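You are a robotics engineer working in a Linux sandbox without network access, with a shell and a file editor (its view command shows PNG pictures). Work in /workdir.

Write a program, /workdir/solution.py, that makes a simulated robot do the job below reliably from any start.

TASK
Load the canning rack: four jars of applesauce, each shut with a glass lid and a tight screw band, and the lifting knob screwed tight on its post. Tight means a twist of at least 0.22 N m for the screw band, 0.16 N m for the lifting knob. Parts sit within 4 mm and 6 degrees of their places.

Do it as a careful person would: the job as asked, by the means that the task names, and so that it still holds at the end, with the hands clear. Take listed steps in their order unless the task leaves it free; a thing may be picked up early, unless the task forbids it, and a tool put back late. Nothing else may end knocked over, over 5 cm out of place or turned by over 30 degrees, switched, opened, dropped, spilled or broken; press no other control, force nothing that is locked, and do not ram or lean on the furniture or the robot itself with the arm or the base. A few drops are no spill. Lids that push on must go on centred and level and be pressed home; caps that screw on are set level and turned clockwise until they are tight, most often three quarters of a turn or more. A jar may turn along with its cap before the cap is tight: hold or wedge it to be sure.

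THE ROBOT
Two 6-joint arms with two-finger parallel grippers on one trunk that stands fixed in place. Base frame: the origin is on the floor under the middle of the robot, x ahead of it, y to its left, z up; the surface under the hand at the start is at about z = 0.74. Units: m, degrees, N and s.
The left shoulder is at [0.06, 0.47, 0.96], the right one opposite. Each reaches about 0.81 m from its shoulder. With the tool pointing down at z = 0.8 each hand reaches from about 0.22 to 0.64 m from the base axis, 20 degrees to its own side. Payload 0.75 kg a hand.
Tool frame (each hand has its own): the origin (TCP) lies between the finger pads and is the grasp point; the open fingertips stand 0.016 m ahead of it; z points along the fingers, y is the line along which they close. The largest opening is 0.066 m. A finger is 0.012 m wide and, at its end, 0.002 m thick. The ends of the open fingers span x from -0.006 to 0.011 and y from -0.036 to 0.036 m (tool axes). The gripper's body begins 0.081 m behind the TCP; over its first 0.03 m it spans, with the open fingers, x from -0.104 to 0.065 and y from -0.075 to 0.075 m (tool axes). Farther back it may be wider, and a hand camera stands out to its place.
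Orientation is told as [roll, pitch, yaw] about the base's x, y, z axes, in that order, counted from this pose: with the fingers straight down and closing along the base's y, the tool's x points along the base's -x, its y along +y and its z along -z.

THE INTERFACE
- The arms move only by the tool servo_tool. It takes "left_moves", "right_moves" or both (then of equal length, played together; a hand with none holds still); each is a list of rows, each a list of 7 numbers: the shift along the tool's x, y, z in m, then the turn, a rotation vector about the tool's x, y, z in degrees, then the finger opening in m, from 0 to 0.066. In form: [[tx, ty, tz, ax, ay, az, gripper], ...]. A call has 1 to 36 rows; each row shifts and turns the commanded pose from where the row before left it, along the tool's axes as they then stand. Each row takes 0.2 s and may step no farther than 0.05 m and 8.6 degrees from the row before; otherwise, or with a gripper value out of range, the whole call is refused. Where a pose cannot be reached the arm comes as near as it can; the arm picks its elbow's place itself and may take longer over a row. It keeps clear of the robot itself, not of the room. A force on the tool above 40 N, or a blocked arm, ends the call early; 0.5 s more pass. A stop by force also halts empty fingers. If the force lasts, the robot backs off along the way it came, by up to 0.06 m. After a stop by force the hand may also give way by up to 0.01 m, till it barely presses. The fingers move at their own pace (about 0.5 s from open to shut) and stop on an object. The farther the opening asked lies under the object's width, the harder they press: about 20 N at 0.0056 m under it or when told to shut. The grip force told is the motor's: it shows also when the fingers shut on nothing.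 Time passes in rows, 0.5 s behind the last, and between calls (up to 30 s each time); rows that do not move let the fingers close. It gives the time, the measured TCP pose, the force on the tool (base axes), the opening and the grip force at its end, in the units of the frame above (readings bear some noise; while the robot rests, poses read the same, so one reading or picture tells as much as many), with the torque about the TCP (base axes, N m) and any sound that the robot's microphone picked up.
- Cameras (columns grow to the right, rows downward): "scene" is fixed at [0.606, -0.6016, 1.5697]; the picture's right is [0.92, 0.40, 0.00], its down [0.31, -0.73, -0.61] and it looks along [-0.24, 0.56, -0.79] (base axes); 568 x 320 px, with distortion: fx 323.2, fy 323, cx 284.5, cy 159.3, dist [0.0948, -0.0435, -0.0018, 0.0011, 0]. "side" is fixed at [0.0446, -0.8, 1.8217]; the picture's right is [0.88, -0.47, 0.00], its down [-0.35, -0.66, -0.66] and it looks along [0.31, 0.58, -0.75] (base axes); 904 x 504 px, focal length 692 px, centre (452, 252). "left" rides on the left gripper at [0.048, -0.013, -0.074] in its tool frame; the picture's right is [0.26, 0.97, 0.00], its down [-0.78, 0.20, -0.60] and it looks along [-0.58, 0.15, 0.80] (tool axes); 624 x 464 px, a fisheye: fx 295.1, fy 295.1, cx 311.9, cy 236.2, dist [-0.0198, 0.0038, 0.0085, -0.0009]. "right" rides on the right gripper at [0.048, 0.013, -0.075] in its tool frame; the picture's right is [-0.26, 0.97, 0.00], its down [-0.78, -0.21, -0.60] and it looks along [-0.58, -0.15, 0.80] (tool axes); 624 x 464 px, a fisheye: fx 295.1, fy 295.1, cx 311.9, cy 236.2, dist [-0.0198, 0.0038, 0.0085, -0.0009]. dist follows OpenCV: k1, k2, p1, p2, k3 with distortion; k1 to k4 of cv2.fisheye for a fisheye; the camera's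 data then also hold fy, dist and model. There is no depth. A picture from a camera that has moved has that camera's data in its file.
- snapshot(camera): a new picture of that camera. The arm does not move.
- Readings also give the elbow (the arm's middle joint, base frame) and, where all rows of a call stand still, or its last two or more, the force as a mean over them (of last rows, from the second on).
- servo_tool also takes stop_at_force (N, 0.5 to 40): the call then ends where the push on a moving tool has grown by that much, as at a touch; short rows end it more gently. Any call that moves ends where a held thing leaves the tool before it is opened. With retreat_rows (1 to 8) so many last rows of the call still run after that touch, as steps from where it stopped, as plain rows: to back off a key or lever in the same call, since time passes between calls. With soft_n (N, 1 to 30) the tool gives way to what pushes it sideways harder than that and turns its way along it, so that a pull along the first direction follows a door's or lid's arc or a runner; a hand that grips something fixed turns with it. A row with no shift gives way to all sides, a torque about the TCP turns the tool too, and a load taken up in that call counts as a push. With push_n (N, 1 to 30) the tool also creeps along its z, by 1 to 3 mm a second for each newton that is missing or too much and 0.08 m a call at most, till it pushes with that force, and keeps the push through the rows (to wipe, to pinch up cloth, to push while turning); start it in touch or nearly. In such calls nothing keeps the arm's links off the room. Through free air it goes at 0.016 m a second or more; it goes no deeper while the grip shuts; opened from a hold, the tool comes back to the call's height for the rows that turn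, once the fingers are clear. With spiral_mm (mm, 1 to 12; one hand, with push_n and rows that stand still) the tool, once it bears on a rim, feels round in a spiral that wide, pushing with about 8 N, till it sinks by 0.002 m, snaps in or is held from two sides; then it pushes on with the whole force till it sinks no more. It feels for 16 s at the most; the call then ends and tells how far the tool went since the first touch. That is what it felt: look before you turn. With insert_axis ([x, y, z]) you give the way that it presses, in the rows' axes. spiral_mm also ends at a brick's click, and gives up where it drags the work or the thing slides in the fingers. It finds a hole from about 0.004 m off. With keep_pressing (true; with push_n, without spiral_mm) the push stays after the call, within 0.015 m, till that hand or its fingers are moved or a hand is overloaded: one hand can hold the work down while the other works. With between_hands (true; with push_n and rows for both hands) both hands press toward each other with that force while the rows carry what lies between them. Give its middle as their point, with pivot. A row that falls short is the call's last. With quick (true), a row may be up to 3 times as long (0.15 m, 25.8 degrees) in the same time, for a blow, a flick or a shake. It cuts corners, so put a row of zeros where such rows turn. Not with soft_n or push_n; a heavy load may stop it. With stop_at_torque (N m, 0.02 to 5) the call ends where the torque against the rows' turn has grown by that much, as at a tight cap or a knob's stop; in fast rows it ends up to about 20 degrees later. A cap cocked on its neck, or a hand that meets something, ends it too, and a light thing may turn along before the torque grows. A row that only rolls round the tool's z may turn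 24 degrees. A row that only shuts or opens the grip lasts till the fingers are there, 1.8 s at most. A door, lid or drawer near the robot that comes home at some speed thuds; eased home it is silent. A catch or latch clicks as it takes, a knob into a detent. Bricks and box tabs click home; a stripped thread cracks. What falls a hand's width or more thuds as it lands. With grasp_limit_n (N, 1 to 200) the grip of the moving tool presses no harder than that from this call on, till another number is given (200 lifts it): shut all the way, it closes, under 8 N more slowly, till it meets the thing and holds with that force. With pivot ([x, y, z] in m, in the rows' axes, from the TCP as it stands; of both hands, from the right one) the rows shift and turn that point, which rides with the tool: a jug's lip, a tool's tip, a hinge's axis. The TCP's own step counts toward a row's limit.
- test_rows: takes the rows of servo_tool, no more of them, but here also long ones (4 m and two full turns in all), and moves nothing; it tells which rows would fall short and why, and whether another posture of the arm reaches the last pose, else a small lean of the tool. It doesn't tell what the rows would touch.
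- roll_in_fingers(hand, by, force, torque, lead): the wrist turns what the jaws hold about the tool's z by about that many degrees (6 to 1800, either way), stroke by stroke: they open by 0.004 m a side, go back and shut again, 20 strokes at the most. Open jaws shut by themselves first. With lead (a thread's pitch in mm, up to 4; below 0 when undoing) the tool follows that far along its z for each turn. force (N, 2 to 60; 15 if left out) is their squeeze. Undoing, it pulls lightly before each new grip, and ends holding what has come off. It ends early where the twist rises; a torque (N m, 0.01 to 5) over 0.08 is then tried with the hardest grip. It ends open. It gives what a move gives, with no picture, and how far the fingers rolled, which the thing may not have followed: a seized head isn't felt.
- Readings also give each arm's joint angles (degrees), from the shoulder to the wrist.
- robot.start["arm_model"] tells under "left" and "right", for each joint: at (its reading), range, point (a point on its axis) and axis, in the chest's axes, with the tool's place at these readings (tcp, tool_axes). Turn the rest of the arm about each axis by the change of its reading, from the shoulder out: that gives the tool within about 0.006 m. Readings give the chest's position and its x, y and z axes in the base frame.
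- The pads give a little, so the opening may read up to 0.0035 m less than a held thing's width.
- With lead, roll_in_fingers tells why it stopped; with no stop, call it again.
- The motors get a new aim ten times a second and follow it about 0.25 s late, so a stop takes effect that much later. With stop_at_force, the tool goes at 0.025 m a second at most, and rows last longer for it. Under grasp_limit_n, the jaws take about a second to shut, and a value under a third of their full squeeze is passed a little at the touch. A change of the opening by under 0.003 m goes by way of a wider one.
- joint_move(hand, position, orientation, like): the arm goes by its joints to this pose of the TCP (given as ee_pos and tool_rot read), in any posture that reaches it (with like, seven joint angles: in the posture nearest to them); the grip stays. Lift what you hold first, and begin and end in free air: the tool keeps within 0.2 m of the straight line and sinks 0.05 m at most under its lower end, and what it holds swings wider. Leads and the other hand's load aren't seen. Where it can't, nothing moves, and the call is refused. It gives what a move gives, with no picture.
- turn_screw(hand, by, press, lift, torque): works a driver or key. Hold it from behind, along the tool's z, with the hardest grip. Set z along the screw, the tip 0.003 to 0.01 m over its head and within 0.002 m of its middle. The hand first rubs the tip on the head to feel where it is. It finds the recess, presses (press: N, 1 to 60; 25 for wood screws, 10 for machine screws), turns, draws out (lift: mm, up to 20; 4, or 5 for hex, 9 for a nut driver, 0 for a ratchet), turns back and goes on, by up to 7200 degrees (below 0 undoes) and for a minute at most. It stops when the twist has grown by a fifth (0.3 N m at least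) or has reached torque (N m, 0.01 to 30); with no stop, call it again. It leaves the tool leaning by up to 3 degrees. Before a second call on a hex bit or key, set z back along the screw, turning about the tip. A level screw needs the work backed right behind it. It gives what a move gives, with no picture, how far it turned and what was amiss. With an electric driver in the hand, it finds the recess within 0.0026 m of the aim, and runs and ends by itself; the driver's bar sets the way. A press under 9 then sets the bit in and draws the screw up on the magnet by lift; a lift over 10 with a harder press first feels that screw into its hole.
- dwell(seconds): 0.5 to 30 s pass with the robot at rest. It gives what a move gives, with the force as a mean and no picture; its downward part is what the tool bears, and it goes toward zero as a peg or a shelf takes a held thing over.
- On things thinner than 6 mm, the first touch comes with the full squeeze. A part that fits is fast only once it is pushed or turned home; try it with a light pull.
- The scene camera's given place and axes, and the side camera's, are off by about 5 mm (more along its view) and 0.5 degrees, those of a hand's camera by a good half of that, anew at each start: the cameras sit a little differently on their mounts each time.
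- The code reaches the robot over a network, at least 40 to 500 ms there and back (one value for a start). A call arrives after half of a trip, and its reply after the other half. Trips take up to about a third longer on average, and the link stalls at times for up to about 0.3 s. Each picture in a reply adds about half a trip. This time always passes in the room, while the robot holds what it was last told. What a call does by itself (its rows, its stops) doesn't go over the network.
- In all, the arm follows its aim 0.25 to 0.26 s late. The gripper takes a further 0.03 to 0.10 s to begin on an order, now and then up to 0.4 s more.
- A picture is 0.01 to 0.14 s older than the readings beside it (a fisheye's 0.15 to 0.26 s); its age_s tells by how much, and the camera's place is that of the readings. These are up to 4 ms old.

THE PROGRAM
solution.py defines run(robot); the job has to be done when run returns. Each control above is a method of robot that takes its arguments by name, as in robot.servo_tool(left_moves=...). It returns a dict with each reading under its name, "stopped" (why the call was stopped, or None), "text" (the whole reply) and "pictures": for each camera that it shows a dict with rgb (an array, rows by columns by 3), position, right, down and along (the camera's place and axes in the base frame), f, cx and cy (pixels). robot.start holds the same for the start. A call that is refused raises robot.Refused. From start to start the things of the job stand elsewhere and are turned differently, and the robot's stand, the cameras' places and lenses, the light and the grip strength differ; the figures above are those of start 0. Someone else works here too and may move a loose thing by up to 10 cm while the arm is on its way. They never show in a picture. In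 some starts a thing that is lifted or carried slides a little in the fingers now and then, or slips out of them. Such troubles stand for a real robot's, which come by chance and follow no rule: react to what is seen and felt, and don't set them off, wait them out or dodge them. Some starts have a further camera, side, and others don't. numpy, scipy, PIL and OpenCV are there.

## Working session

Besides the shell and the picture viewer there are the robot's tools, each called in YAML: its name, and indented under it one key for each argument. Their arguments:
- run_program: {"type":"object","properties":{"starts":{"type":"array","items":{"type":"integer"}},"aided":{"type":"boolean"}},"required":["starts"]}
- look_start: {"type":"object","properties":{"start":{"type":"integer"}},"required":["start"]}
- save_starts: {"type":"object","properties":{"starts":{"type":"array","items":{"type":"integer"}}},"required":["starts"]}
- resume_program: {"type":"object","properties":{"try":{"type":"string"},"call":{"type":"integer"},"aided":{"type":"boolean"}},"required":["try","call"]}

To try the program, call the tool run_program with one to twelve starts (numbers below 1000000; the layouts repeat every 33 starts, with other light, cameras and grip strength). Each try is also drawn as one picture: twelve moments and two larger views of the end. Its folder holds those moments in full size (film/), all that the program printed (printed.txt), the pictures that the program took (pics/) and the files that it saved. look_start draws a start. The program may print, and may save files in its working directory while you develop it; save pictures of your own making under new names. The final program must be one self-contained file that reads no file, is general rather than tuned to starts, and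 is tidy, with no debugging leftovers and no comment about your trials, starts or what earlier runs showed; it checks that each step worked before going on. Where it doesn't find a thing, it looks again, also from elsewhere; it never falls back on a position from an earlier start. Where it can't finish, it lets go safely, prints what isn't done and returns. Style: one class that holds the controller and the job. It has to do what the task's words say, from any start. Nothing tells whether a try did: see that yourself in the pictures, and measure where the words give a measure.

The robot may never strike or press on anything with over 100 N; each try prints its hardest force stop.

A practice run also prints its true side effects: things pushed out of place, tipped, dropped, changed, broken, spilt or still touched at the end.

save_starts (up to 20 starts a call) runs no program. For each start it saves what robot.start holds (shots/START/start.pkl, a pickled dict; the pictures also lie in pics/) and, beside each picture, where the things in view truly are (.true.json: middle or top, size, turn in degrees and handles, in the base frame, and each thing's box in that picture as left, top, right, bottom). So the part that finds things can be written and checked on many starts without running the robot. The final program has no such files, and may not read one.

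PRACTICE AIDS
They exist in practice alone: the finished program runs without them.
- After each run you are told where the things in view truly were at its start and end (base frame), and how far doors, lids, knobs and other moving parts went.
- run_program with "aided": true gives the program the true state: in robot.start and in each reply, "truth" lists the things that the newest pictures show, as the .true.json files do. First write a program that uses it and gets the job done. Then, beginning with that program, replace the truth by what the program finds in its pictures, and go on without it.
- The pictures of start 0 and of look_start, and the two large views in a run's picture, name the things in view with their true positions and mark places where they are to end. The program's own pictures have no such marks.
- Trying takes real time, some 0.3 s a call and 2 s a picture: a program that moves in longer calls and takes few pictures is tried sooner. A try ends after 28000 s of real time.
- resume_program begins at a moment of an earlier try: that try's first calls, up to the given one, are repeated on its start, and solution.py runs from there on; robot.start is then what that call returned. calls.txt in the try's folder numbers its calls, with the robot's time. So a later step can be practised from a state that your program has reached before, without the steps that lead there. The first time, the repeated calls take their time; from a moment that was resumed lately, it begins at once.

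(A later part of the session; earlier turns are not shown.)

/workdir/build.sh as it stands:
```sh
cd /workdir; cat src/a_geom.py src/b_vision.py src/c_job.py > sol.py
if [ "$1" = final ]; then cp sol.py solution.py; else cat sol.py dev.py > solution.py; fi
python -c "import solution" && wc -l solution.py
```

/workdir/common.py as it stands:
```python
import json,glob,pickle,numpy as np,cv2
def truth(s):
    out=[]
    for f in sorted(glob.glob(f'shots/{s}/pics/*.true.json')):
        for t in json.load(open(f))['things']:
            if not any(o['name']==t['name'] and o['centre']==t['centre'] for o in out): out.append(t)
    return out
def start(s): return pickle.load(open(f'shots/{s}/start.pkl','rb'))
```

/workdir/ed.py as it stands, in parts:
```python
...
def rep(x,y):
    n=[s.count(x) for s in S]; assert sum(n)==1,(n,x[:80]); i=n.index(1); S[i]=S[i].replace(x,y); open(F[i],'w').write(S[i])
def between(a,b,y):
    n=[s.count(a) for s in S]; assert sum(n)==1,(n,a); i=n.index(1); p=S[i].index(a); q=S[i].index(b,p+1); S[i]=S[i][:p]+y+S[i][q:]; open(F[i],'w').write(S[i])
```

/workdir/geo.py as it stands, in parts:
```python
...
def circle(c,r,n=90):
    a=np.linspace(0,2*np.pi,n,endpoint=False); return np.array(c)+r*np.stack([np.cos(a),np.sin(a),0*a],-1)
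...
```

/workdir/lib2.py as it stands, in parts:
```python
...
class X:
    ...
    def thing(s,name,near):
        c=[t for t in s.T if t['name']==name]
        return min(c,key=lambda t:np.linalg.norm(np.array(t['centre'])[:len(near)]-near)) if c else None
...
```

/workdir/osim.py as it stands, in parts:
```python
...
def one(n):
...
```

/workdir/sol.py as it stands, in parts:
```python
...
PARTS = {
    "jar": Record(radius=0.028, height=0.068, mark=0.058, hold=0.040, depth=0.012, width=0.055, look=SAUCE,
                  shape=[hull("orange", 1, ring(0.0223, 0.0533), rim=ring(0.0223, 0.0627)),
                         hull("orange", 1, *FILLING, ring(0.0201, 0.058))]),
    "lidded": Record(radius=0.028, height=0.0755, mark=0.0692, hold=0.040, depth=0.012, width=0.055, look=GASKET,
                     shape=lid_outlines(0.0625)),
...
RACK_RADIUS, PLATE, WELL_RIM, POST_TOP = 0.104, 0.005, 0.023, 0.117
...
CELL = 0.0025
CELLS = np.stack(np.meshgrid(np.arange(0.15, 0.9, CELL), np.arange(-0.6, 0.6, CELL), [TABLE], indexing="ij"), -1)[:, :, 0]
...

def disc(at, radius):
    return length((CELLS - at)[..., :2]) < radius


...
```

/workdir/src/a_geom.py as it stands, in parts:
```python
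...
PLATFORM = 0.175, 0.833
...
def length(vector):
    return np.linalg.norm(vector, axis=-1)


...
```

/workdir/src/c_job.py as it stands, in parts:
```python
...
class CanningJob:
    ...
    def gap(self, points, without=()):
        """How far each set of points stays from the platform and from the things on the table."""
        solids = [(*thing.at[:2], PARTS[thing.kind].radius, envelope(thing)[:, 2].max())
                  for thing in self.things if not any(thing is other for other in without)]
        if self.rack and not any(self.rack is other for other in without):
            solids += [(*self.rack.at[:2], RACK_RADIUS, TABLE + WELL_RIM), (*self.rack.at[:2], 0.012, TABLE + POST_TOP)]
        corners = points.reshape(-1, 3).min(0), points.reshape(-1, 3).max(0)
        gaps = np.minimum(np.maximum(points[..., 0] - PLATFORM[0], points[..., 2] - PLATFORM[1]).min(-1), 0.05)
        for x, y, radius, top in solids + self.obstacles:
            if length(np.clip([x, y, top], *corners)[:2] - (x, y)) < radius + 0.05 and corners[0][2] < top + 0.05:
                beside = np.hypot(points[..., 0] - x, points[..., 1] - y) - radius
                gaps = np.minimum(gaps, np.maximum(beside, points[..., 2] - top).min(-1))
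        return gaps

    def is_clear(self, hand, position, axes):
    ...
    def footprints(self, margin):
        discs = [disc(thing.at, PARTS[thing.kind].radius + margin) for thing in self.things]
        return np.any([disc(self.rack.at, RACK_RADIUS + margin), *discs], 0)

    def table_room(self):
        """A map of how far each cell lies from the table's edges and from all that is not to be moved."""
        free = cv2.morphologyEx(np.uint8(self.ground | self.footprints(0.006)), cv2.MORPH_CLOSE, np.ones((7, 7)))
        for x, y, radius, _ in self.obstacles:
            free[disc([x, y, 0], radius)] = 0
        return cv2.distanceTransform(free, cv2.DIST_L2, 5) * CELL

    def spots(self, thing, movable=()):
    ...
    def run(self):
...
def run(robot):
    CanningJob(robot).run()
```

```bash
cd /workdir && cat dev.py osim.py ed.py rs.py
```

```text
# ---- development wrapper (not part of the final program)
import pickle, traceback, time as _time
np.set_printoptions(precision=4, suppress=True, linewidth=220)
_NM = {'jar': 'preserving jar', 'lidded': 'preserving jar', 'banded': 'preserving jar', 'shut': 'preserving jar', 'lid': 'glass lid', 'band': 'screw band', 'knob': 'lifting knob', 'rack': 'canning rack'}

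SURVEY_ONLY = False; MAX_FAILURES = 3


def run(robot):
    log = []; out = open('ev.txt', 'w'); st = Record(n=0, truth=[], depth=0, pics=0, t=0)
    def say(*a): print('%4d %5.0f' % (st.n, st.t), ' ' * st.depth, *a, file=out, flush=True)
    class Proxy:
        start = robot.start; Refused = robot.Refused
        def __getattr__(s, name):
            def f(**k):
                r = getattr(robot, name)(**k); st.n += 1; st.t = r.get('time', st.t)
                if r.get('truth'): st.truth = r['truth']
                if name != 'snapshot':
                    if r.get('stopped'): say('STOP', r['stopped'][:110])
                    for l in r['text'].split('\n'):
                        if 'out of reach' in l or 'sound' in l.lower() or 'fell short' in l: say('TEXT', l[:170])
                    log.append(dict(kind=name, n=st.n, args=k, r={a: b for a, b in r.items() if a not in ('pictures', 'truth')}))
                return r
            return f
    job = CanningJob(Proxy())
    def tr(kind, at, axes):
        h = POST_TOP if kind == 'rack' else .068 if kind in JARS else PARTS[kind].height
        c = at + axes[:, 2] * h / 2; T = [t for t in st.truth if t['name'] == _NM[kind]]
        if not T: return ''
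        t = min(T, key=lambda t: length(t['centre'] - c)); return 'err%s tilt%s' % (np.round((c - t['centre']) * 1000, 1), t['tilt'])
    def fmt(a):
        if isinstance(a, Record):
            if hasattr(a, 'thing'): return 'PLAN %s %s->%s %s t%d y%d/%d c%.1f' % (a.hand, fmt(a.thing), a.goal.base.kind, place_of(a.goal).round(3), a.tilt, a.take, a.put, a.cost)
            if hasattr(a, 'kind'): return '%s%s' % (a.kind, a.at.round(3))
            return '.'
        if isinstance(a, np.ndarray): return str(a.round(4)) if a.size < 4 else '.'
        return str(a) if isinstance(a, (str, int, float)) else '.'
    def wrapm(name, after=None, before=True):
        f = getattr(job, name)
        def g(*a, **k):
            if before: say(name, *map(fmt, a)); st.depth += 1
            try:
                r = f(*a, **k)
                if after: after(r, *a)
                return r
            except RuntimeError as e:
                if name == 'step': say('TROUBLE', e)
                raise
            finally:
                if before: st.depth -= 1
        setattr(job, name, g)
    for n in ('carry_out', 'screw_band', 'screw_knob', 'drag_rack', 'recover', 'set_aside'): wrapm(n)
    wrapm('step', before=False)
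    def a_survey(r):
        say('errors', *[(h, a.error.round(1)) for h, a in job.arms.items()]); say('obstacles', len(job.obstacles), 'rack', job.rack.at)
        say(*['%s%s#%d' % (t.kind, t.at.round(3), t.sightings) for t in job.things])
        pickle.dump((job.ground, job.obstacles, [(t.kind, t.at) for t in job.things], job.rack), open('map%d.pkl' % st.n, 'wb'))
    wrapm('survey', a_survey)
    def a_snap(shot, hand):
        arm = job.arms[hand]; st.pics += 1; shot.n = st.n
        log.append(dict(kind='snap', n=st.n, hand=hand, q=shot.q, opening=shot.opening, truth=st.truth, held=arm.held and dict(vars(arm.held)),
                        things=[(t.kind, t.at.copy(), t.axes) for t in job.things], rack=job.rack and (job.rack.at, job.rack.axes), other=job.pose('right' if hand == 'left' else 'left'),
                        png=cv2.imencode('.png', shot.rgb)[1]))
    wrapm('snapshot', a_snap, False)
    def a_look(view, hand):
        held = job.arms[hand].held
        if held: say('inhand', held.kind, (held.at * 1000).round(1), 'lean%.1f' % lean_of((view.tool[1] @ held.axes)[:, 2]), tr(held.kind, view.tool[0] + view.tool[1] @ held.at, view.tool[1] @ held.axes))
    wrapm('look', a_look, False)
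    wrapm('inspect', lambda r, h, t, *a: say('seen', fmt(t), 'lean%.1f' % t.lean, tr(t.kind, t.at, t.axes)), False)
    wrapm('trace_rack', lambda r, v: say('rack', r, job.rack.at, '%.1f' % turn_of(job.rack.axes)[2], tr('rack', job.rack.at, job.rack.axes)), False)
    def a_side(r, at, side):
        T = [t for t in st.truth if t['name'] == _NM['jar']]; t = min(T, key=lambda t: length(t['centre'] - at)) if T else None
        say('side', (job.pose('left')[0]).round(4), 'jar', t and t['centre'], 'F', job.reading['left_contact_force'], job.reading['right_contact_force'])
    wrapm('hold_from_side', a_side, False)
    def a_settle(r, h, p, *a): say('settle', h[0], ((job.pose(h)[0] - p) * 1000).round(1))
    wrapm('settle', a_settle, False)
    wrapm('lower', lambda r, h, p, *a: say('lower', h[0], ((job.pose(h)[0] - p) * 1000).round(1), 'F', job.reading[h + '_contact_force']), False)
    wrapm('set_jaws', lambda r, h, o, *a: o or say('grip', h[0], job.width(h), job.reading[h + '_finger_force']), False)
    wrapm('roll', lambda r, h, a, *b: a > 0 and say('roll', h[0], int(a), 'q6 %d' % job.joints(h)[5], 'T', job.reading[h + '_wrist_torque'][2], 'z%.4f' % job.pose(h)[0][2], 'F', job.reading[h + '_contact_force'], job.width(h), r), False)
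    try:
        job.step() if SURVEY_ONLY else job.run()
        say('END', job.missing())
        print('END', job.missing(), 'calls', st.n, 'pics', st.pics, 't', st.t)
    except Exception:
        say(traceback.format_exc()); print(traceback.format_exc()[-600:])
    finally:
        pickle.dump(dict(log=log, arms={h: dict(error=a.error, camera=a.camera, table=getattr(a, 'table', None)) for h, a in job.arms.items()}), open('log.pkl', 'wb'))
import sys,time,pickle
exec(''.join(open(f'src/{n}.py').read() for n in('a_geom','b_vision','c_job')))
from common import truth
from multiprocessing import Pool
K={'preserving jar':'jar','glass lid':'lid','screw band':'band','lifting knob':'knob'}
class Sim(CanningJob):
    def __init__(s,n):
        T=truth(n); s.log=[]; s.chance=np.random.default_rng(0); s.knob_on=s.knob_tight=False; s.things=[]; s.leaf=1
        g=lambda nm:([t for t in T if t['name']==nm]+[None])[0]
        r=g('canning rack'); c=np.array(r['centre']); s.rack=Record(kind='rack',at=np.r_[c[:2],TABLE],axes=about(Z,r['yaw'])); s.c=c
        b=g('lid board') or dict(centre=c+[-.02,-.175,0],yaw=90); bc=np.array(b['centre'])
        for t in T:
            if t['name'] in K:
                k=K[t['name']]; ax=about(X,t['tilt']*(1 if t['centre'][1]<bc[1] else -1))
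                s.things.append(Record(kind=k,at=np.array(t['centre'])-ax[:,2]*PARTS[k].height/2,axes=ax,sightings=5,range=.1))
        front=min(c[0]-.235,min(t.at[0] for t in s.things)-.042); left=max(c[1]+.29,max(t.at[1] for t in s.things)+.035)
        L=(CELLS-bc)@about(Z,b['yaw'])
        s.table=(CELLS[...,0]>front)&(CELLS[...,1]<left)&~((abs(L[...,0])<.035)&(abs(L[...,1])<.15))&~((CELLS[...,0]>c[0]+.2)&(abs(CELLS[...,1]-c[1]-.02)<.22))
        gh=g('gear head'); gh=np.array(gh['centre']) if gh else c+[-.08,-.42,0]; m=g('motor unit'); m=np.array(m['centre']) if m else gh+[.11,0,0]
        s.obstacles=[(*gh[:2],.028,.80),(*m[:2],.03,.87),(gh[0]-.043,gh[1]-.083,.03,.78)]
        s.obstacles+=[(x,y,.018,TABLE+min(.22,.015+1.5*(x-c[0]-.19))) for x in np.arange(c[0]+.2,c[0]+.34,.02) for y in np.arange(c[1]-.18,c[1]+.22,.02)]
        s.ground=np.zeros_like(s.table); s.upd()
    def upd(s): s.ground=s.ground|(s.table&~s.footprints(.002))
    def survey(s): raise RuntimeError('survey')
    def carry_out(s,p):
        t,g=p.thing,p.goal; at=place_of(g); gs=[]
        for a,ax,y,wo in((t.at,t.axes,p.take,[t]),(at,np.eye(3),p.put,[t,g.base] if g.base.kind in JARS or t.kind=='knob' else [t])):
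            P=placed(hand_points(jaws_for(t.kind)),*grip_pose(t.kind,a,ax,bearing(p.hand,a)+y,p.tilt)); gs.append(s.gap(P,wo))
            Q=P[abs(P[:,1]-s.c[1]-.02)<.22]
            if len(Q): s.leaf=min(s.leaf,((s.c[0]+.2+.75*(Q[:,2]-TABLE)-Q[:,0])*.8).min())
        s.log.append('%s%s%s%d%s'%(t.kind,{'table':'>T','rack':'>R'}.get(g.base.kind,''),p.hand[0].upper(),p.tilt,'!%d'%(min(gs)*1000) if min(gs)<.006 else ''))
        if g.base.kind in JARS: s.forget(t); g.base.kind='lidded' if t.kind=='lid' else 'banded'
        else: t.at=at; t.axes=np.eye(3)
        if t.kind=='knob' and g.base is s.rack: s.knob_on=True
        s.upd()
    def screw_band(s,j):
        p,a=s.side_pose(j); j.kind='shut'; s.log.append('S(%.2f,%.2f,h%d)'%(*j.at[:2],(p[2]-TABLE)*100-2.8))
    def drag_rack(s,goal):
        for t in s.things:
            if not s.in_rack(t) and distance_to_line(t.at,s.rack.at,goal)<RACK_RADIUS+PARTS[t.kind].radius+.008: return CanningJob.drag_rack(s,goal)
        s.log.append('DRAG%.2f'%length(goal-s.rack.at)); s.shift_rack(goal,s.rack.axes); s.upd()
    def screw_knob(s,h): s.knob_tight=True
def one(n):
    s=Sim(n); t=time.time()
    try:
        for i in range(45):
            if not s.missing(): break
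            s.step()
        else: s.log.append('LOOP')
    except RuntimeError as e: s.log.append('FAIL '+str(e))
    return n,s.log,s.leaf,time.time()-t
if __name__=='__main__':
    V='-v' in sys.argv; N=[int(a) for a in sys.argv[1:] if a!='-v']
    for n,log,leaf,t in Pool(2).imap(one,N or range(33)):
        import re
        odd=[l for l in log if '!' in l or l.startswith(('FAIL','LOOP','DRAG')) or re.match('(lid|band|knob|shut)>T',l) or re.search('[LR](40|45|50)',l)]
        print(n,len(log),'leaf%.3f'%leaf,'%ds'%t,' '.join(log if V else odd[:14]),'h',max([int(l[l.index('h')+1:-1]) for l in log if l.startswith('S(')]+[0]))
# tiny editing helper over the three source files
F=['src/a_geom.py','src/b_vision.py','src/c_job.py']; S=[open(f).read() for f in F]
def rep(x,y):
    n=[s.count(x) for s in S]; assert sum(n)==1,(n,x[:80]); i=n.index(1); S[i]=S[i].replace(x,y); open(F[i],'w').write(S[i])
def between(a,b,y):
    n=[s.count(a) for s in S]; assert sum(n)==1,(n,a); i=n.index(1); p=S[i].index(a); q=S[i].index(b,p+1); S[i]=S[i][:p]+y+S[i][q:]; open(F[i],'w').write(S[i])
# replay the first survey offline: python rs.py 025
from rp import *
from common import truth
from multiprocessing import Pool
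def resurvey(run):
    job=load(run); S=[shot(e) for e in job.snaps[:16]]; it=iter(S)
    job.pose=lambda h:(np.array([0,0.08 if h=='left' else -.2,1]),0); job.use=job.travel=lambda *a:0; job.snapshot=lambda h:next(it)
    job.calibrated=True; job.chance=np.random.default_rng(0); job.knob_on=job.knob_tight=False; job.survey(); return job
def one(run):
    job=resurvey(run); n=int(run.split('start')[1])%33; T=truth(n); s=run[9:]+' '; E=[]
    for t in T:
        k={b:a for a,b in NM.items() if a in LOOSE}.get(t['name'])
        if k:
            d=[length((x.at+x.axes[:,2]*PARTS[k].height/2-t['centre'])[:2]) for x in job.things if x.kind==k]; E.append(min(d+[1])*1000)
        if t['name']==NM['rack']: s+='rack %s '%((job.rack.at-t['centre'])[:2]*1000).round(1)
    s+='n%d err %s sight %s obs %d'%(len(job.things),np.sort(E)[[6,-3,-2,-1]].round(1),sorted(t.sightings for t in job.things)[:4],len(job.obstacles))
    g=job.ground; im=np.dstack([g*60,g*110,g*60]).astype(np.uint8); P=lambda x,y:(int((y+.6)/CELL),int((x-.15)/CELL))
    for x,y,r_,t in sorted(job.obstacles,key=lambda o:o[3]): cv2.circle(im,P(x,y),int(r_/CELL),(0,int(max(0,255-(t-.74)*1500)),255),-1)
    for t in job.things: cv2.circle(im,P(*t.at[:2]),int(PARTS[t.kind].radius/CELL),dict(jar=(0,160,255),lid=(255,255,0),band=(255,0,255)).get(t.kind,(255,255,255)),1)
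    for t in T:
        if t['name'] in('motor unit','gear head'): cv2.circle(im,P(*t['centre'][:2]),10,(255,0,0),1)
    cv2.circle(im,P(*job.rack.at[:2]),41,(255,255,255),1); im=im[::-1,::-1].copy(); cv2.putText(im,run,(3,290),0,.5,(255,255,255))
    return s,im
if __name__=='__main__':
    runs=[d[5:] for r in sys.argv[1:] for d in sorted(glob.glob(f'runs/{r}*'))]
    O=Pool(2).map(one,runs,1); print('\n'.join(o[0] for o in O)); grid([o[1] for o in O],3)
```

```bash
cd /workdir && ls runs | tail -12 && tail -30 runs/027*/ev.txt | cut -c1-200; cat rp.py
```

```text
024_start0
024_start1
024_start2
025_start0
025_start10
025_start17
025_start23
025_start30
025_start5
026_start17
026_start23
027_start17
import pickle,glob,sys,time
exec(''.join(open(f'src/{n}.py').read() for n in('a_geom','b_vision','c_job')))
from zoom import grid
np.set_printoptions(precision=4,suppress=True,linewidth=200)
NM={'jar':'preserving jar','lidded':'preserving jar','banded':'preserving jar','shut':'preserving jar','lid':'glass lid','band':'screw band','knob':'lifting knob','rack':'canning rack'}
def load(run):
    D=pickle.load(open(glob.glob(f'runs/{run}*/log.pkl')[0] if '_start' not in run else f'runs/{run}/log.pkl','rb'))
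    job=CanningJob.__new__(CanningJob); job.arms={h:Record(held=None,**a) for h,a in D['arms'].items()}
    job.things=[]; job.obstacles=[]; job.rack=None; job.ground=np.zeros(CELLS.shape[:2],bool); job.log=D['log']
    job.snaps=[Record(**{k:v for k,v in e.items() if k!='png'},png=e['png']) for e in D['log'] if e['kind']=='snap']; return job
def shot(e): return Record(hand=e.hand,q=e.q,opening=e.opening,rgb=cv2.imdecode(e.png,1))
def vw(job,e):
    job.arms[e.hand].held=e.held and Record(**e.held); return job.view_of(shot(e))
def at_n(job,n): return min(job.snaps,key=lambda e:abs(e.n-n))
def draw(v,things=(),txt='',k=1):
    im=cv2.cvtColor(v.rgb,4).copy(); edge=cv2.morphologyEx(v.clear,cv2.MORPH_GRADIENT,np.ones((2,2)))>0; im[edge]=(255,80,0)
    for d in things:
        for o in PARTS[d.kind].shape:
            P=find_edges(v,o,d.at,d.axes,3)[0]
            for p in project(v,P): cv2.circle(im,(int(p[0]+.5),int(p[1]+.5)),1,(0,0,255),-1)
        p=project(v,d.at+Z*PARTS[d.kind].mark); cv2.putText(im,d.kind,(int(p[0]-12),int(p[1]+4)),0,.45,(255,255,255))
    im=cv2.resize(im,None,fx=k,fy=k,interpolation=cv2.INTER_AREA); cv2.putText(im,txt,(3,15),0,.5,(0,255,255)); return im
def show(run,ns,k=.75,cols=4):
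    job=load(run); ims=[]
    for n in ns:
        e=at_n(job,n); v=vw(job,e); D=detect(v,0); h=job.arms[e.hand].held
        if h: D.append(Record(kind=h.kind,at=v.tool[0]+v.tool[1]@h.at,axes=v.tool[1]@h.axes)); 
        ims.append(draw(v,D,'%s %d %s'%(run[-9:],e.n,e.hand),k))
    return ims
if __name__=='__main__':
    ims=[]
    for a in sys.argv[1:]:
        r,ns=a.split(':'); ims+=show(r,[int(n) for n in ns.split(',')])
    grid(ims,min(4,len(ims)))tail: cannot open 'runs/027*/ev.txt' for reading: No such file or directory
```

```bash
cd /workdir && cat > e.py <<'EOF'
from ed import *
rep('''def disc(at, radius):
    return length((CELLS - at)[..., :2]) < radius
''','''def discs(circles):
    """A map of the cells within any of these circles (x, y, radius)."""
    inside = np.zeros(CELLS.shape[:2], np.uint8)
    for x, y, radius, *_ in circles:
        row, column, size = np.round(16 * np.append((x, y) - CELLS[0, 0, :2], radius) / CELL).astype(int).tolist()
        cv2.circle(inside, (column, row), size, 1, -1, shift=4)
    return inside > 0
''')
rep('''        discs = [disc(thing.at, PARTS[thing.kind].radius + margin) for thing in self.things]
        return np.any([disc(self.rack.at, RACK_RADIUS + margin), *discs], 0)
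''','''        circles = [(*thing.at[:2], PARTS[thing.kind].radius + margin) for thing in self.things]
        return discs([(*self.rack.at[:2], RACK_RADIUS + margin), *circles])
''')
rep('''        for x, y, radius, _ in self.obstacles:
            free[disc([x, y, 0], radius)] = 0
        return cv2.distanceTransform(free, cv2.DIST_L2, 5) * CELL
''','''        return cv2.distanceTransform(np.uint8(free & ~discs(self.obstacles)), cv2.DIST_L2, 5) * CELL
''')
between('''        corners = points.reshape(-1, 3).min(0)''','''        return gaps
''','''        solids = np.reshape(solids + self.obstacles, (-1, 4))
        low, high = points.reshape(-1, 3).min(0), points.reshape(-1, 3).max(0)
        away = length(np.clip(solids[:, :2], low[:2], high[:2]) - solids[:, :2]) - solids[:, 2]
        gaps = np.minimum(np.maximum(points[..., 0] - PLATFORM[0], points[..., 2] - PLATFORM[1]).min(-1), 0.03)
        for x, y, radius, top in solids[np.maximum(away, low[2] - solids[:, 3]) < 0.03]:
            beside = np.sqrt((points[..., 0] - x) ** 2 + (points[..., 1] - y) ** 2) - radius
            gaps = np.minimum(gaps, np.maximum(beside, points[..., 2] - top).min(-1))
''')
EOF
python e.py && grep -n "disc(" src/*.py; grep -n "self.gap(" src/*.py
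```

```text
src/c_job.py:227:        return points[..., 2].min() > TABLE + 0.022 and self.gap(points).min() > (0.013 if arm.held else 0.018)
src/c_job.py:458:        room = np.minimum(on_map(self.table_room(), cells), self.gap(cells[:, None], [thing, *movable]))
src/c_job.py:472:            gap = np.minimum(self.gap(points, without), points[:, body, 2].min(1) - TABLE)
src/c_job.py:521:                and self.gap(placed(hand_points(OPEN), position, tool), without).min() > 0.005)
src/c_job.py:589:                if base is not self.rack and self.gap(base.at[None]) < PARTS[held.kind].radius:
src/c_job.py:659:            if (points[..., 2].min() > TABLE + 0.025 and self.gap(points, [jar]).min() > 0.015
```

```bash
cd /workdir && cat > e.py <<'EOF'
from ed import *
rep("PLATFORM[1]).min(-1), 0.03)","PLATFORM[1]).min(-1), 0.05)")
rep("solids[:, 3]) < 0.03]","solids[:, 3]) < 0.05]")
EOF
python e.py && python - <<'EOF'
import cProfile,pstats,sys
sys.argv=['x']
import osim
cProfile.run('print(osim.one(3))','/tmp/p')
pstats.Stats('/tmp/p').sort_stats('cumtime').print_stats(14)
EOF
```

```text
(3, ['jar>TL0', 'lidL0', 'bandR0', 'S(0.35,-0.04,h7)', 'shut>RL20', 'jar>TL0', 'lidR5', 'bandR0', 'S(0.30,-0.00,h7)', 'shut>RL10', 'jar>TL0', 'lidR10', 'bandR0', 'S(0.30,-0.00,h7)', 'shut>RL0', 'jar>TL0', 'lidR30', 'bandR0', 'S(0.30,-0.00,h7)', 'shut>RL0', 'DRAG0.04', 'knob>RL0'], np.float64(0.07482732845189739), 1.1163561344146729)
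Tue Dec 22 06:56:34 2026    /tmp/p

         344808 function calls (344796 primitive calls) in 1.121 seconds

   Ordered by: cumulative time
   List reduced from 271 to 14 due to restriction <14>

   ncalls  tottime  percall  cumtime  percall filename:lineno(function)
        1    0.000    0.000    1.121    1.121 {built-in method builtins.exec}
        1    0.000    0.000    1.121    1.121 <string>:1(<module>)
        1    0.000    0.000    1.121    1.121 /workdir/osim.py:43(one)
       23    0.000    0.000    1.116    0.049 <string>:1333(step)
       16    0.000    0.000    0.911    0.057 <string>:1260(shut_next_jar)
       29    0.003    0.000    0.880    0.030 <string>:1011(plan)
      197    0.020    0.000    0.875    0.004 <string>:996(stance_costs)
       13    0.000    0.000    0.759    0.058 <string>:1027(plan_for_any)
       38    0.000    0.000    0.759    0.020 <string>:1029(<genexpr>)
      339    0.192    0.001    0.647    0.002 <string>:741(gap)
        4    0.001    0.000    0.630    0.158 <string>:1273(bring_to_work)
     9515    0.332    0.000    0.332    0.000 {method 'reduce' of 'numpy.ufunc' objects}
     4089    0.002    0.000    0.176    0.000 {method 'min' of 'numpy.ndarray' objects}
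```

```bash
cd /workdir && sh build.sh && timeout 500 python osim.py 2>&1 | cut -c1-200
```

```text
1487 solution.py
0 22 leaf0.091 0s DRAG0.13 h 7
1 22 leaf0.042 1s knob>TL0 DRAG0.11 h 9
2 22 leaf0.078 1s DRAG0.09 h 9
3 22 leaf0.075 1s DRAG0.04 h 7
4 23 leaf0.036 1s knob>TR0 DRAG0.09 h 9
5 22 leaf0.060 1s DRAG0.02 h 12
6 23 leaf0.062 1s knob>TL0 DRAG0.09 h 9
7 24 leaf0.072 1s shut>RR40 shut>TR0 DRAG0.16 knob>TR35 h 7
8 22 leaf0.101 1s bandR5!2 DRAG0.04 h 12
9 22 leaf0.027 1s knob>TL0 DRAG0.09 h 9
10 18 leaf0.082 0s FAIL survey h 7
11 22 leaf0.079 1s DRAG0.05 h 8
12 23 leaf0.085 1s DRAG0.08 knob>TR0 h 7
13 22 leaf0.044 1s DRAG0.03 h 9
14 23 leaf0.075 1s DRAG0.08 knob>TL10 h 7
15 23 leaf0.027 1s lidR40 knob>TL0 DRAG0.04 h 9
16 22 leaf0.066 0s DRAG0.07 h 9
17 23 leaf0.076 1s DRAG0.05 knob>TL0 h 8
18 22 leaf0.048 0s DRAG0.04 h 9
19 22 leaf0.036 1s DRAG0.04 h 9
20 22 leaf0.071 1s DRAG0.03 h 7
21 22 leaf0.101 1s shut>RR40 lidR45 DRAG0.13 h 8
22 22 leaf0.065 1s DRAG0.05 h 9
23 22 leaf0.087 1s DRAG0.08 h 9
24 23 leaf0.060 1s DRAG0.04 knob>TL0 h 9
25 22 leaf0.046 1s DRAG0.10 h 8
26 23 leaf0.099 1s DRAG0.11 knob>TR0 h 7
27 21 leaf0.087 0s  h 9
28 22 leaf0.073 1s DRAG0.07 h 12
29 23 leaf0.088 1s bandR0!5 DRAG0.08 knob>TL0 h 9
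30 18 leaf0.044 1s FAIL survey h 7
31 22 leaf0.062 1s DRAG0.05 h 9
32 23 leaf0.080 0s shut>RL40 shut>RR45 bandR50 knob>TL0 DRAG0.15 h 7
```

run_program:
  starts: [17,23,0,5]
  aided: true

```text
start 17: the program ran to its end; ended at 846 s after 379 calls; force stops 0; side effects: none; picture: runs/028_start17/film.png
truly, at the start (base frame, m): canning rack middle [0.495, -0.049, 0.798], turned -89.0 degrees; preserving jar middle [0.439, 0.205, 0.774], turned -149.0 degrees; glass lid middle [0.409, -0.308, 0.746], turned 154.0 degrees; preserving jar middle [0.321, 0.19, 0.774], turned 121.0 degrees; glass lid middle [0.292, -0.169, 0.753], turned -45.0 degrees; preserving jar middle [0.536, 0.121, 0.774], turned -127.0 degrees; glass lid middle [0.404, -0.206, 0.754], turned -172.0 degrees; preserving jar middle [0.618, 0.213, 0.774], turned 115.0 degrees; glass lid middle [0.556, -0.206, 0.754], turned 91.0 degrees; screw band middle [0.282, -0.362, 0.75], turned 79.0 degrees; screw band middle [0.307, 0.034, 0.75], turned -130.0 degrees; screw band middle [0.527, -0.337, 0.75], turned -120.0 degrees; screw band middle [0.624, -0.305, 0.75], turned 37.0 degrees; lifting knob middle [0.43, 0.119, 0.757], turned -172.0 degrees; motor unit middle [0.508, -0.43, 0.8], turned -90.0 degrees; gear head middle [0.398, -0.435, 0.766], turned -90.0 degrees
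truly, at the end (base frame, m): canning rack middle [0.495, -0.05, 0.798], turned -89.0 degrees; preserving jar middle [0.439, 0.205, 0.774], turned -149.0 degrees; glass lid middle [0.409, -0.308, 0.746], turned 154.0 degrees; preserving jar middle [0.541, -0.003, 0.779], turned -124.0 degrees; glass lid middle [0.541, -0.003, 0.814], turned -10.0 degrees; preserving jar middle [0.291, 0.014, 0.774], turned -147.0 degrees; glass lid middle [0.401, -0.203, 0.754], turned -172.0 degrees; preserving jar middle [0.618, 0.213, 0.774], turned 115.0 degrees; glass lid middle [0.291, 0.013, 0.809], turned 130.0 degrees; screw band middle [0.291, 0.014, 0.813], turned 128.0 degrees; screw band middle [0.541, -0.003, 0.813], turned 140.0 degrees; screw band middle [0.527, -0.337, 0.75], turned -120.0 degrees; screw band middle [0.624, -0.305, 0.75], turned 37.0 degrees; lifting knob middle [0.43, 0.119, 0.757], turned -172.0 degrees; gear head middle [0.398, -0.435, 0.766], turned -90.0 degrees; mashing paddle middle [0.355, -0.518, 0.757], turned 110.0 degrees
Not done: 3 jars are not shut and loaded; the knob is not tight (the left hand has missed the jar)
END ['3 jars are not shut and loaded', 'the knob is not tight'] calls 379 pics 63 t 846.3

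start 23: the program ran to its end; ended at 1493 s after 663 calls; force stops 0; side effects: none; picture: runs/028_start23/film.png
truly, at the start (base frame, m): canning rack middle [0.514, 0.023, 0.798], turned -106.0 degrees; preserving jar middle [0.347, 0.279, 0.774], turned -138.0 degrees; glass lid middle [0.341, 0.006, 0.746], turned -170.0 degrees; preserving jar middle [0.328, 0.178, 0.774], turned -27.0 degrees; glass lid middle [0.519, -0.176, 0.754], turned -146.0 degrees; preserving jar middle [0.576, 0.254, 0.774], turned -112.0 degrees; glass lid middle [0.38, -0.178, 0.754], turned -169.0 degrees; preserving jar middle [0.485, 0.237, 0.774], turned -21.0 degrees; glass lid middle [0.62, -0.167, 0.754], turned 150.0 degrees; screw band middle [0.369, -0.276, 0.75], turned -128.0 degrees; screw band middle [0.456, -0.261, 0.75], turned 93.0 degrees; screw band middle [0.564, -0.3, 0.75], turned 106.0 degrees; screw band middle [0.677, -0.258, 0.75], turned 86.0 degrees; lifting knob middle [0.319, 0.086, 0.757], turned 27.0 degrees; gear head middle [0.448, -0.385, 0.766], turned -90.0 degrees; motor unit middle [0.558, -0.38, 0.8], turned -90.0 degrees
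truly, at the end (base frame, m): canning rack middle [0.459, 0.077, 0.798], turned -118.0 degrees; preserving jar middle [0.521, 0.097, 0.779], turned 148.0 degrees; glass lid middle [0.522, 0.097, 0.814], turned 150.0 degrees; preserving jar middle [0.479, 0.013, 0.779], turned -35.0 degrees; glass lid middle [0.479, 0.014, 0.814], turned -112.0 degrees; preserving jar middle [0.438, 0.14, 0.779], turned -139.0 degrees; glass lid middle [0.394, 0.058, 0.814], turned 179.0 degrees; preserving jar middle [0.395, 0.057, 0.779], turned -100.0 degrees; glass lid middle [0.438, 0.14, 0.814], turned -179.0 degrees; screw band middle [0.479, 0.013, 0.813], turned 164.0 degrees; screw band middle [0.521, 0.097, 0.813], turned -22.0 degrees; screw band middle [0.438, 0.14, 0.813], turned -163.0 degrees; screw band middle [0.395, 0.057, 0.813], turned 11.0 degrees; lifting knob middle [0.459, 0.077, 0.862], turned 49.0 degrees; mashing paddle middle [0.405, -0.468, 0.757], turned 110.0 degrees; gear head middle [0.448, -0.385, 0.766], turned -90.0 degrees
END [] calls 663 pics 110 t 1493.2

start 0: the program ran to its end; ended at 366 s after 166 calls; force stops 1, the hardest at 40 N; side effects: can band is still touched; can jar is still touched; can lid does not stay where it was left; picture: runs/028_start0/film.png
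truly, at the start (base frame, m): canning rack middle [0.555, -0.006, 0.798], turned -89.0 degrees; preserving jar middle [0.496, 0.164, 0.774], turned 93.0 degrees; glass lid middle [0.356, -0.13, 0.754], turned 86.0 degrees; preserving jar middle [0.48, 0.255, 0.774], turned -150.0 degrees; glass lid middle [0.361, -0.336, 0.746], turned 152.0 degrees; preserving jar middle [0.593, 0.189, 0.774], turned -144.0 degrees; glass lid middle [0.531, -0.169, 0.754], turned -123.0 degrees; preserving jar middle [0.369, 0.179, 0.774], turned -113.0 degrees; glass lid middle [0.625, -0.167, 0.754], turned 90.0 degrees; screw band middle [0.323, -0.257, 0.75], turned -94.0 degrees; screw band middle [0.44, -0.27, 0.75], turned 87.0 degrees; screw band middle [0.529, -0.271, 0.75], turned -31.0 degrees; screw band middle [0.616, -0.288, 0.75], turned -93.0 degrees; lifting knob middle [0.367, -0.038, 0.757], turned 3.0 degrees; lid board middle [0.508, -0.167, 0.744], turned 90.0 degrees; gear head middle [0.448, -0.385, 0.766], turned -90.0 degrees
truly, at the end (base frame, m): canning rack middle [0.555, -0.006, 0.798], turned -89.0 degrees; preserving jar middle [0.496, 0.164, 0.774], turned 93.0 degrees; glass lid middle [0.353, -0.126, 0.752], turned 88.0 degrees; preserving jar middle [0.48, 0.255, 0.774], turned -150.0 degrees; glass lid middle [0.361, -0.336, 0.746], turned 152.0 degrees; preserving jar middle [0.593, 0.189, 0.774], turned -144.0 degrees; glass lid middle [0.629, 0.117, 0.835], turned -64.0 degrees; preserving jar middle [0.629, 0.116, 0.8], turned -110.0 degrees; glass lid middle [0.625, -0.166, 0.754], turned 90.0 degrees; screw band middle [0.628, 0.116, 0.834], turned -141.0 degrees; screw band middle [0.44, -0.27, 0.75], turned 87.0 degrees; screw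 band middle [0.529, -0.271, 0.75], turned -31.0 degrees; screw band middle [0.616, -0.288, 0.75], turned -93.0 degrees; lifting knob middle [0.367, -0.038, 0.757], turned 3.0 degrees; leaflet middle [0.828, -0.023, 0.873], turned -88.0 degrees; mashing paddle middle [0.406, -0.468, 0.757], turned 110.0 degrees
.py", line 892, in look_at
    self.travel(hand, position, posed)
    ~~~~~~~~~~~^^^^^^^^^^^^^^^^^^^^^^^
  File "solution.py", line 790, in travel
    self.follow(hand, self.route(hand, position, axes))
    ~~~~~~~~~~~^^^^^^^^^^^^^^^^^^^^^^^^^^^^^^^^^^^^^^^^
  File "solution.py", line 674, in follow
    self.send(hand, rows)
    ~~~~~~~~~^^^^^^^^^^^^
  File "solution.py", line 663, in send
    raise RuntimeError(stopped)
RuntimeError: stopped in row 10 (left hand): the force on the tool passed its limit at 40 N (the readings are from after the stop); the commanded pose is now the measured one

start 5: the program ran to its end; ended at 431 s after 206 calls; force stops 0; side effects: none; picture: runs/028_start5/film.png
truly, at the start (base frame, m): canning rack middle [0.475, 0.066, 0.798], turned -89.0 degrees; preserving jar middle [0.29, 0.061, 0.774], turned 56.0 degrees; glass lid middle [0.296, -0.072, 0.748], turned -146.0 degrees; preserving jar middle [0.314, 0.232, 0.774], turned -9.0 degrees; glass lid middle [0.3, -0.209, 0.746], turned -81.0 degrees; preserving jar middle [0.48, 0.248, 0.774], turned 120.0 degrees; glass lid middle [0.412, -0.113, 0.754], turned 176.0 degrees; preserving jar middle [0.585, 0.313, 0.774], turned -167.0 degrees; glass lid middle [0.587, -0.146, 0.754], turned 34.0 degrees; screw band middle [0.32, -0.322, 0.75], turned 38.0 degrees; screw band middle [0.386, -0.229, 0.75], turned -91.0 degrees; screw band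 middle [0.489, -0.212, 0.75], turned 106.0 degrees; screw band middle [0.674, -0.25, 0.75], turned -129.0 degrees; lifting knob middle [0.317, 0.14, 0.757], turned -28.0 degrees; gear head middle [0.398, -0.335, 0.766], turned -90.0 degrees; motor unit middle [0.508, -0.33, 0.8], turned -90.0 degrees
truly, at the end (base frame, m): canning rack middle [0.552, 0.114, 0.798], turned -89.0 degrees; preserving jar middle [0.298, 0.029, 0.774], turned 0.0 degrees; glass lid middle [0.296, -0.072, 0.748], turned -146.0 degrees; preserving jar middle [0.314, 0.232, 0.774], turned -9.0 degrees; glass lid middle [0.3, -0.209, 0.746], turned -81.0 degrees; preserving jar middle [0.48, 0.248, 0.774], turned 120.0 degrees; glass lid middle [0.299, 0.029, 0.809], turned 57.0 degrees; preserving jar middle [0.585, 0.313, 0.774], turned -167.0 degrees; glass lid middle [0.587, -0.146, 0.754], turned 34.0 degrees; screw band middle [0.32, -0.322, 0.75], turned 38.0 degrees; screw band middle [0.386, -0.229, 0.75], turned -91.0 degrees; screw band middle [0.298, 0.029, 0.813], turned 131.0 degrees; screw band middle [0.674, -0.25, 0.75], turned -129.0 degrees; lifting knob middle [0.317, 0.14, 0.757], turned -28.0 degrees; mashing paddle middle [0.355, -0.418, 0.757], turned 110.0 degrees; gear head middle [0.398, -0.335, 0.766], turned -90.0 degrees
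Not done: 4 jars are not shut and loaded; the knob is not tight (the left hand has missed the jar)
END ['4 jars are not shut and loaded', 'the knob is not tight'] calls 206 pics 40 t 431.1
```

```bash
cd /workdir; grep -v "inhand\|settle" runs/028_start5/ev.txt | cut -c1-170 | tail -60
```

```text
  36    67   obstacles 441 rack [0.4747 0.0672 0.74  ]
  36    67   jar[0.29  0.062 0.74 ]#6 jar[0.478 0.25  0.74 ]#3 lid[ 0.297 -0.072  0.743]#8 lid[ 0.413 -0.112  0.745]#9 lid[ 0.588 -0.144  0.746]#8 jar[0.585 0.317 0.74 ]#
  36    67  carry_out PLAN left lidded[0.313 0.247 0.74 ]->table [ 0.338 -0.013  0.74 ] t0 y0/-10 c12.7
  41    95  TROUBLE the lidded has turned out to be a jar one
  41    95  recover
  43    99  carry_out PLAN right jar[0.29  0.062 0.74 ]->table [0.288 0.012 0.74 ] t0 y-10/0 c11.4
  48   108   seen jar[0.292 0.062 0.74 ] lean0.6 err[ 1.5  1.  -0.1] tilt0
  54   122   lower r [ 0.8 -0.5  0.1] F [3.1, 8.4, -0.5]
  55   123   grip r 0.0548 33.1
  61   135   lower r [0.8 1.2 1.7] F [-2.8, -6.2, -2.0]
  65   141   seen jar[0.289 0.016 0.74 ] lean0.5 err[ 1.1  1.9 -0.1] tilt0
  65   141  carry_out PLAN right lid[ 0.412 -0.111  0.747]->jar [0.289 0.016 0.802] t0 y-10/0 c0.1
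  68   145   seen lid[ 0.412 -0.113  0.75 ] lean2.2 err[0.1 0.5 2.4] tilt0
  73   155   lower r [ 0.4 -0.1  0.1] F [1.2, 0.4, -1.3]
  74   157   grip r 0.0471 18.8
  80   166   seen jar[0.29  0.016 0.74 ] lean0.7 err[ 2.4  2.  -0.1] tilt0
  85   178   lower r [1.8 2.8 6.7] F [-2.0, -4.9, 2.2]
  89   184   seen lidded[0.293 0.021 0.74 ] lean14.1 err[4.3 5.7 0.5] tilt0
  89   184  carry_out PLAN right band[ 0.49  -0.213  0.74 ]->lidded [0.293 0.021 0.803] t0 y10/0 c0.2
  92   189   seen band[ 0.489 -0.212  0.74 ] lean0.2 err[ 0.1 -0.4  0.7] tilt0
  97   199   lower r [ 0.6 -0.9 -0.2] F [1.7, 0.9, -1.2]
  98   200   grip r 0.0556 33.2
 100   205   seen lidded[0.293 0.021 0.74 ] lean0.7 err[4.4 6.1 0.2] tilt0
 104   215   lower r [1.2 1.5 5.2] F [2.6, 4.3, 7.0]
 108   220   seen banded[0.294 0.023 0.748] lean0.3 err[5.4 6.2 7.6] tilt0
 108   220  screw_band banded[0.294 0.023 0.748]
 111   223   seen banded[0.294 0.023 0.748] lean0.1 err[5.3 6.4 8. ] tilt0
 116   234   lower r [ 0.3 -0.2  0.9] F [0.0, -0.9, -1.2]
 117   236   grip r 0.0553 33.3
 118   240   roll r 320 q6 159 T 0.01 z0.8255 F [-0.3, 1.3, 0.1] 0.0553 False
 122   248   grip r 0.0548 32.8
 123   249   roll r 40 q6 -119 T 0.01 z0.8274 F [0.8, 1.8, -0.1] 0.0548 False
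 131   269   lower r [0.5 0.9 1.6] F [-0.4, -0.9, -0.6]
 134   275   roll r 118 q6 0 T -0.01 z0.8646 F [0.0, -2.6, -0.7] 0.066 False
 136   281  TROUBLE the jar has not come up with its band
 136   281  recover
 138   284  screw_band banded[0.294 0.023 0.748]
 141   288   seen banded[0.295 0.027 0.747] lean0.2 err[6.9 3.1 7.1] tilt0
 146   298   lower r [-0.5 -0.1  0.4] F [1.2, 2.2, -0.3]
 147   300   grip r 0.0553 32.9
 148   304   roll r 320 q6 159 T -0.04 z0.8236 F [-0.9, -1.9, -0.5] 0.0553 False
 152   311   grip r 0.0547 33.4
 153   312   roll r 40 q6 -120 T 0.04 z0.8219 F [1.3, 4.3, -1.4] 0.0547 False
 161   333   lower r [ 0.8  1.1 -0.1] F [1.1, 0.4, -0.9]
 164   339   roll r 120 q6 0 T -0.01 z0.8570 F [3.0, 8.8, 0.7] 0.066 False
 166   345  TROUBLE the jar has not come up with its band
 166   345  recover
 168   348  screw_band banded[0.295 0.027 0.747]
 171   352   seen banded[0.298 0.03  0.744] lean0.0 err[0.1 1.  4.1] tilt0
 178   367   lower r [-0.1 -0.1  0.8] F [-2.8, -7.4, -1.2]
 179   368   grip r 0.0557 32.5
 180   372   roll r 320 q6 159 T -0.01 z0.8206 F [0.3, 0.7, 0.4] 0.0557 False
 184   380   grip r 0.055 33.2
 185   381   roll r 40 q6 -119 T 0.0 z0.8174 F [-2.3, -3.2, 0.4] 0.055 False
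 193   400   grip l 0.0513 32.1
 197   411   lower r [ 0.5 -0.   1.9] F [-2.7, -7.7, -2.1]
 200   416   roll r 119 q6 0 T 0.05 z0.8528 F [-2.3, -6.0, -1.5] 0.0658 False
 202   423  TROUBLE the left hand has missed the jar
 202   423  recover
 206   431  END ['4 jars are not shut and loaded', 'the knob is not tight']
```

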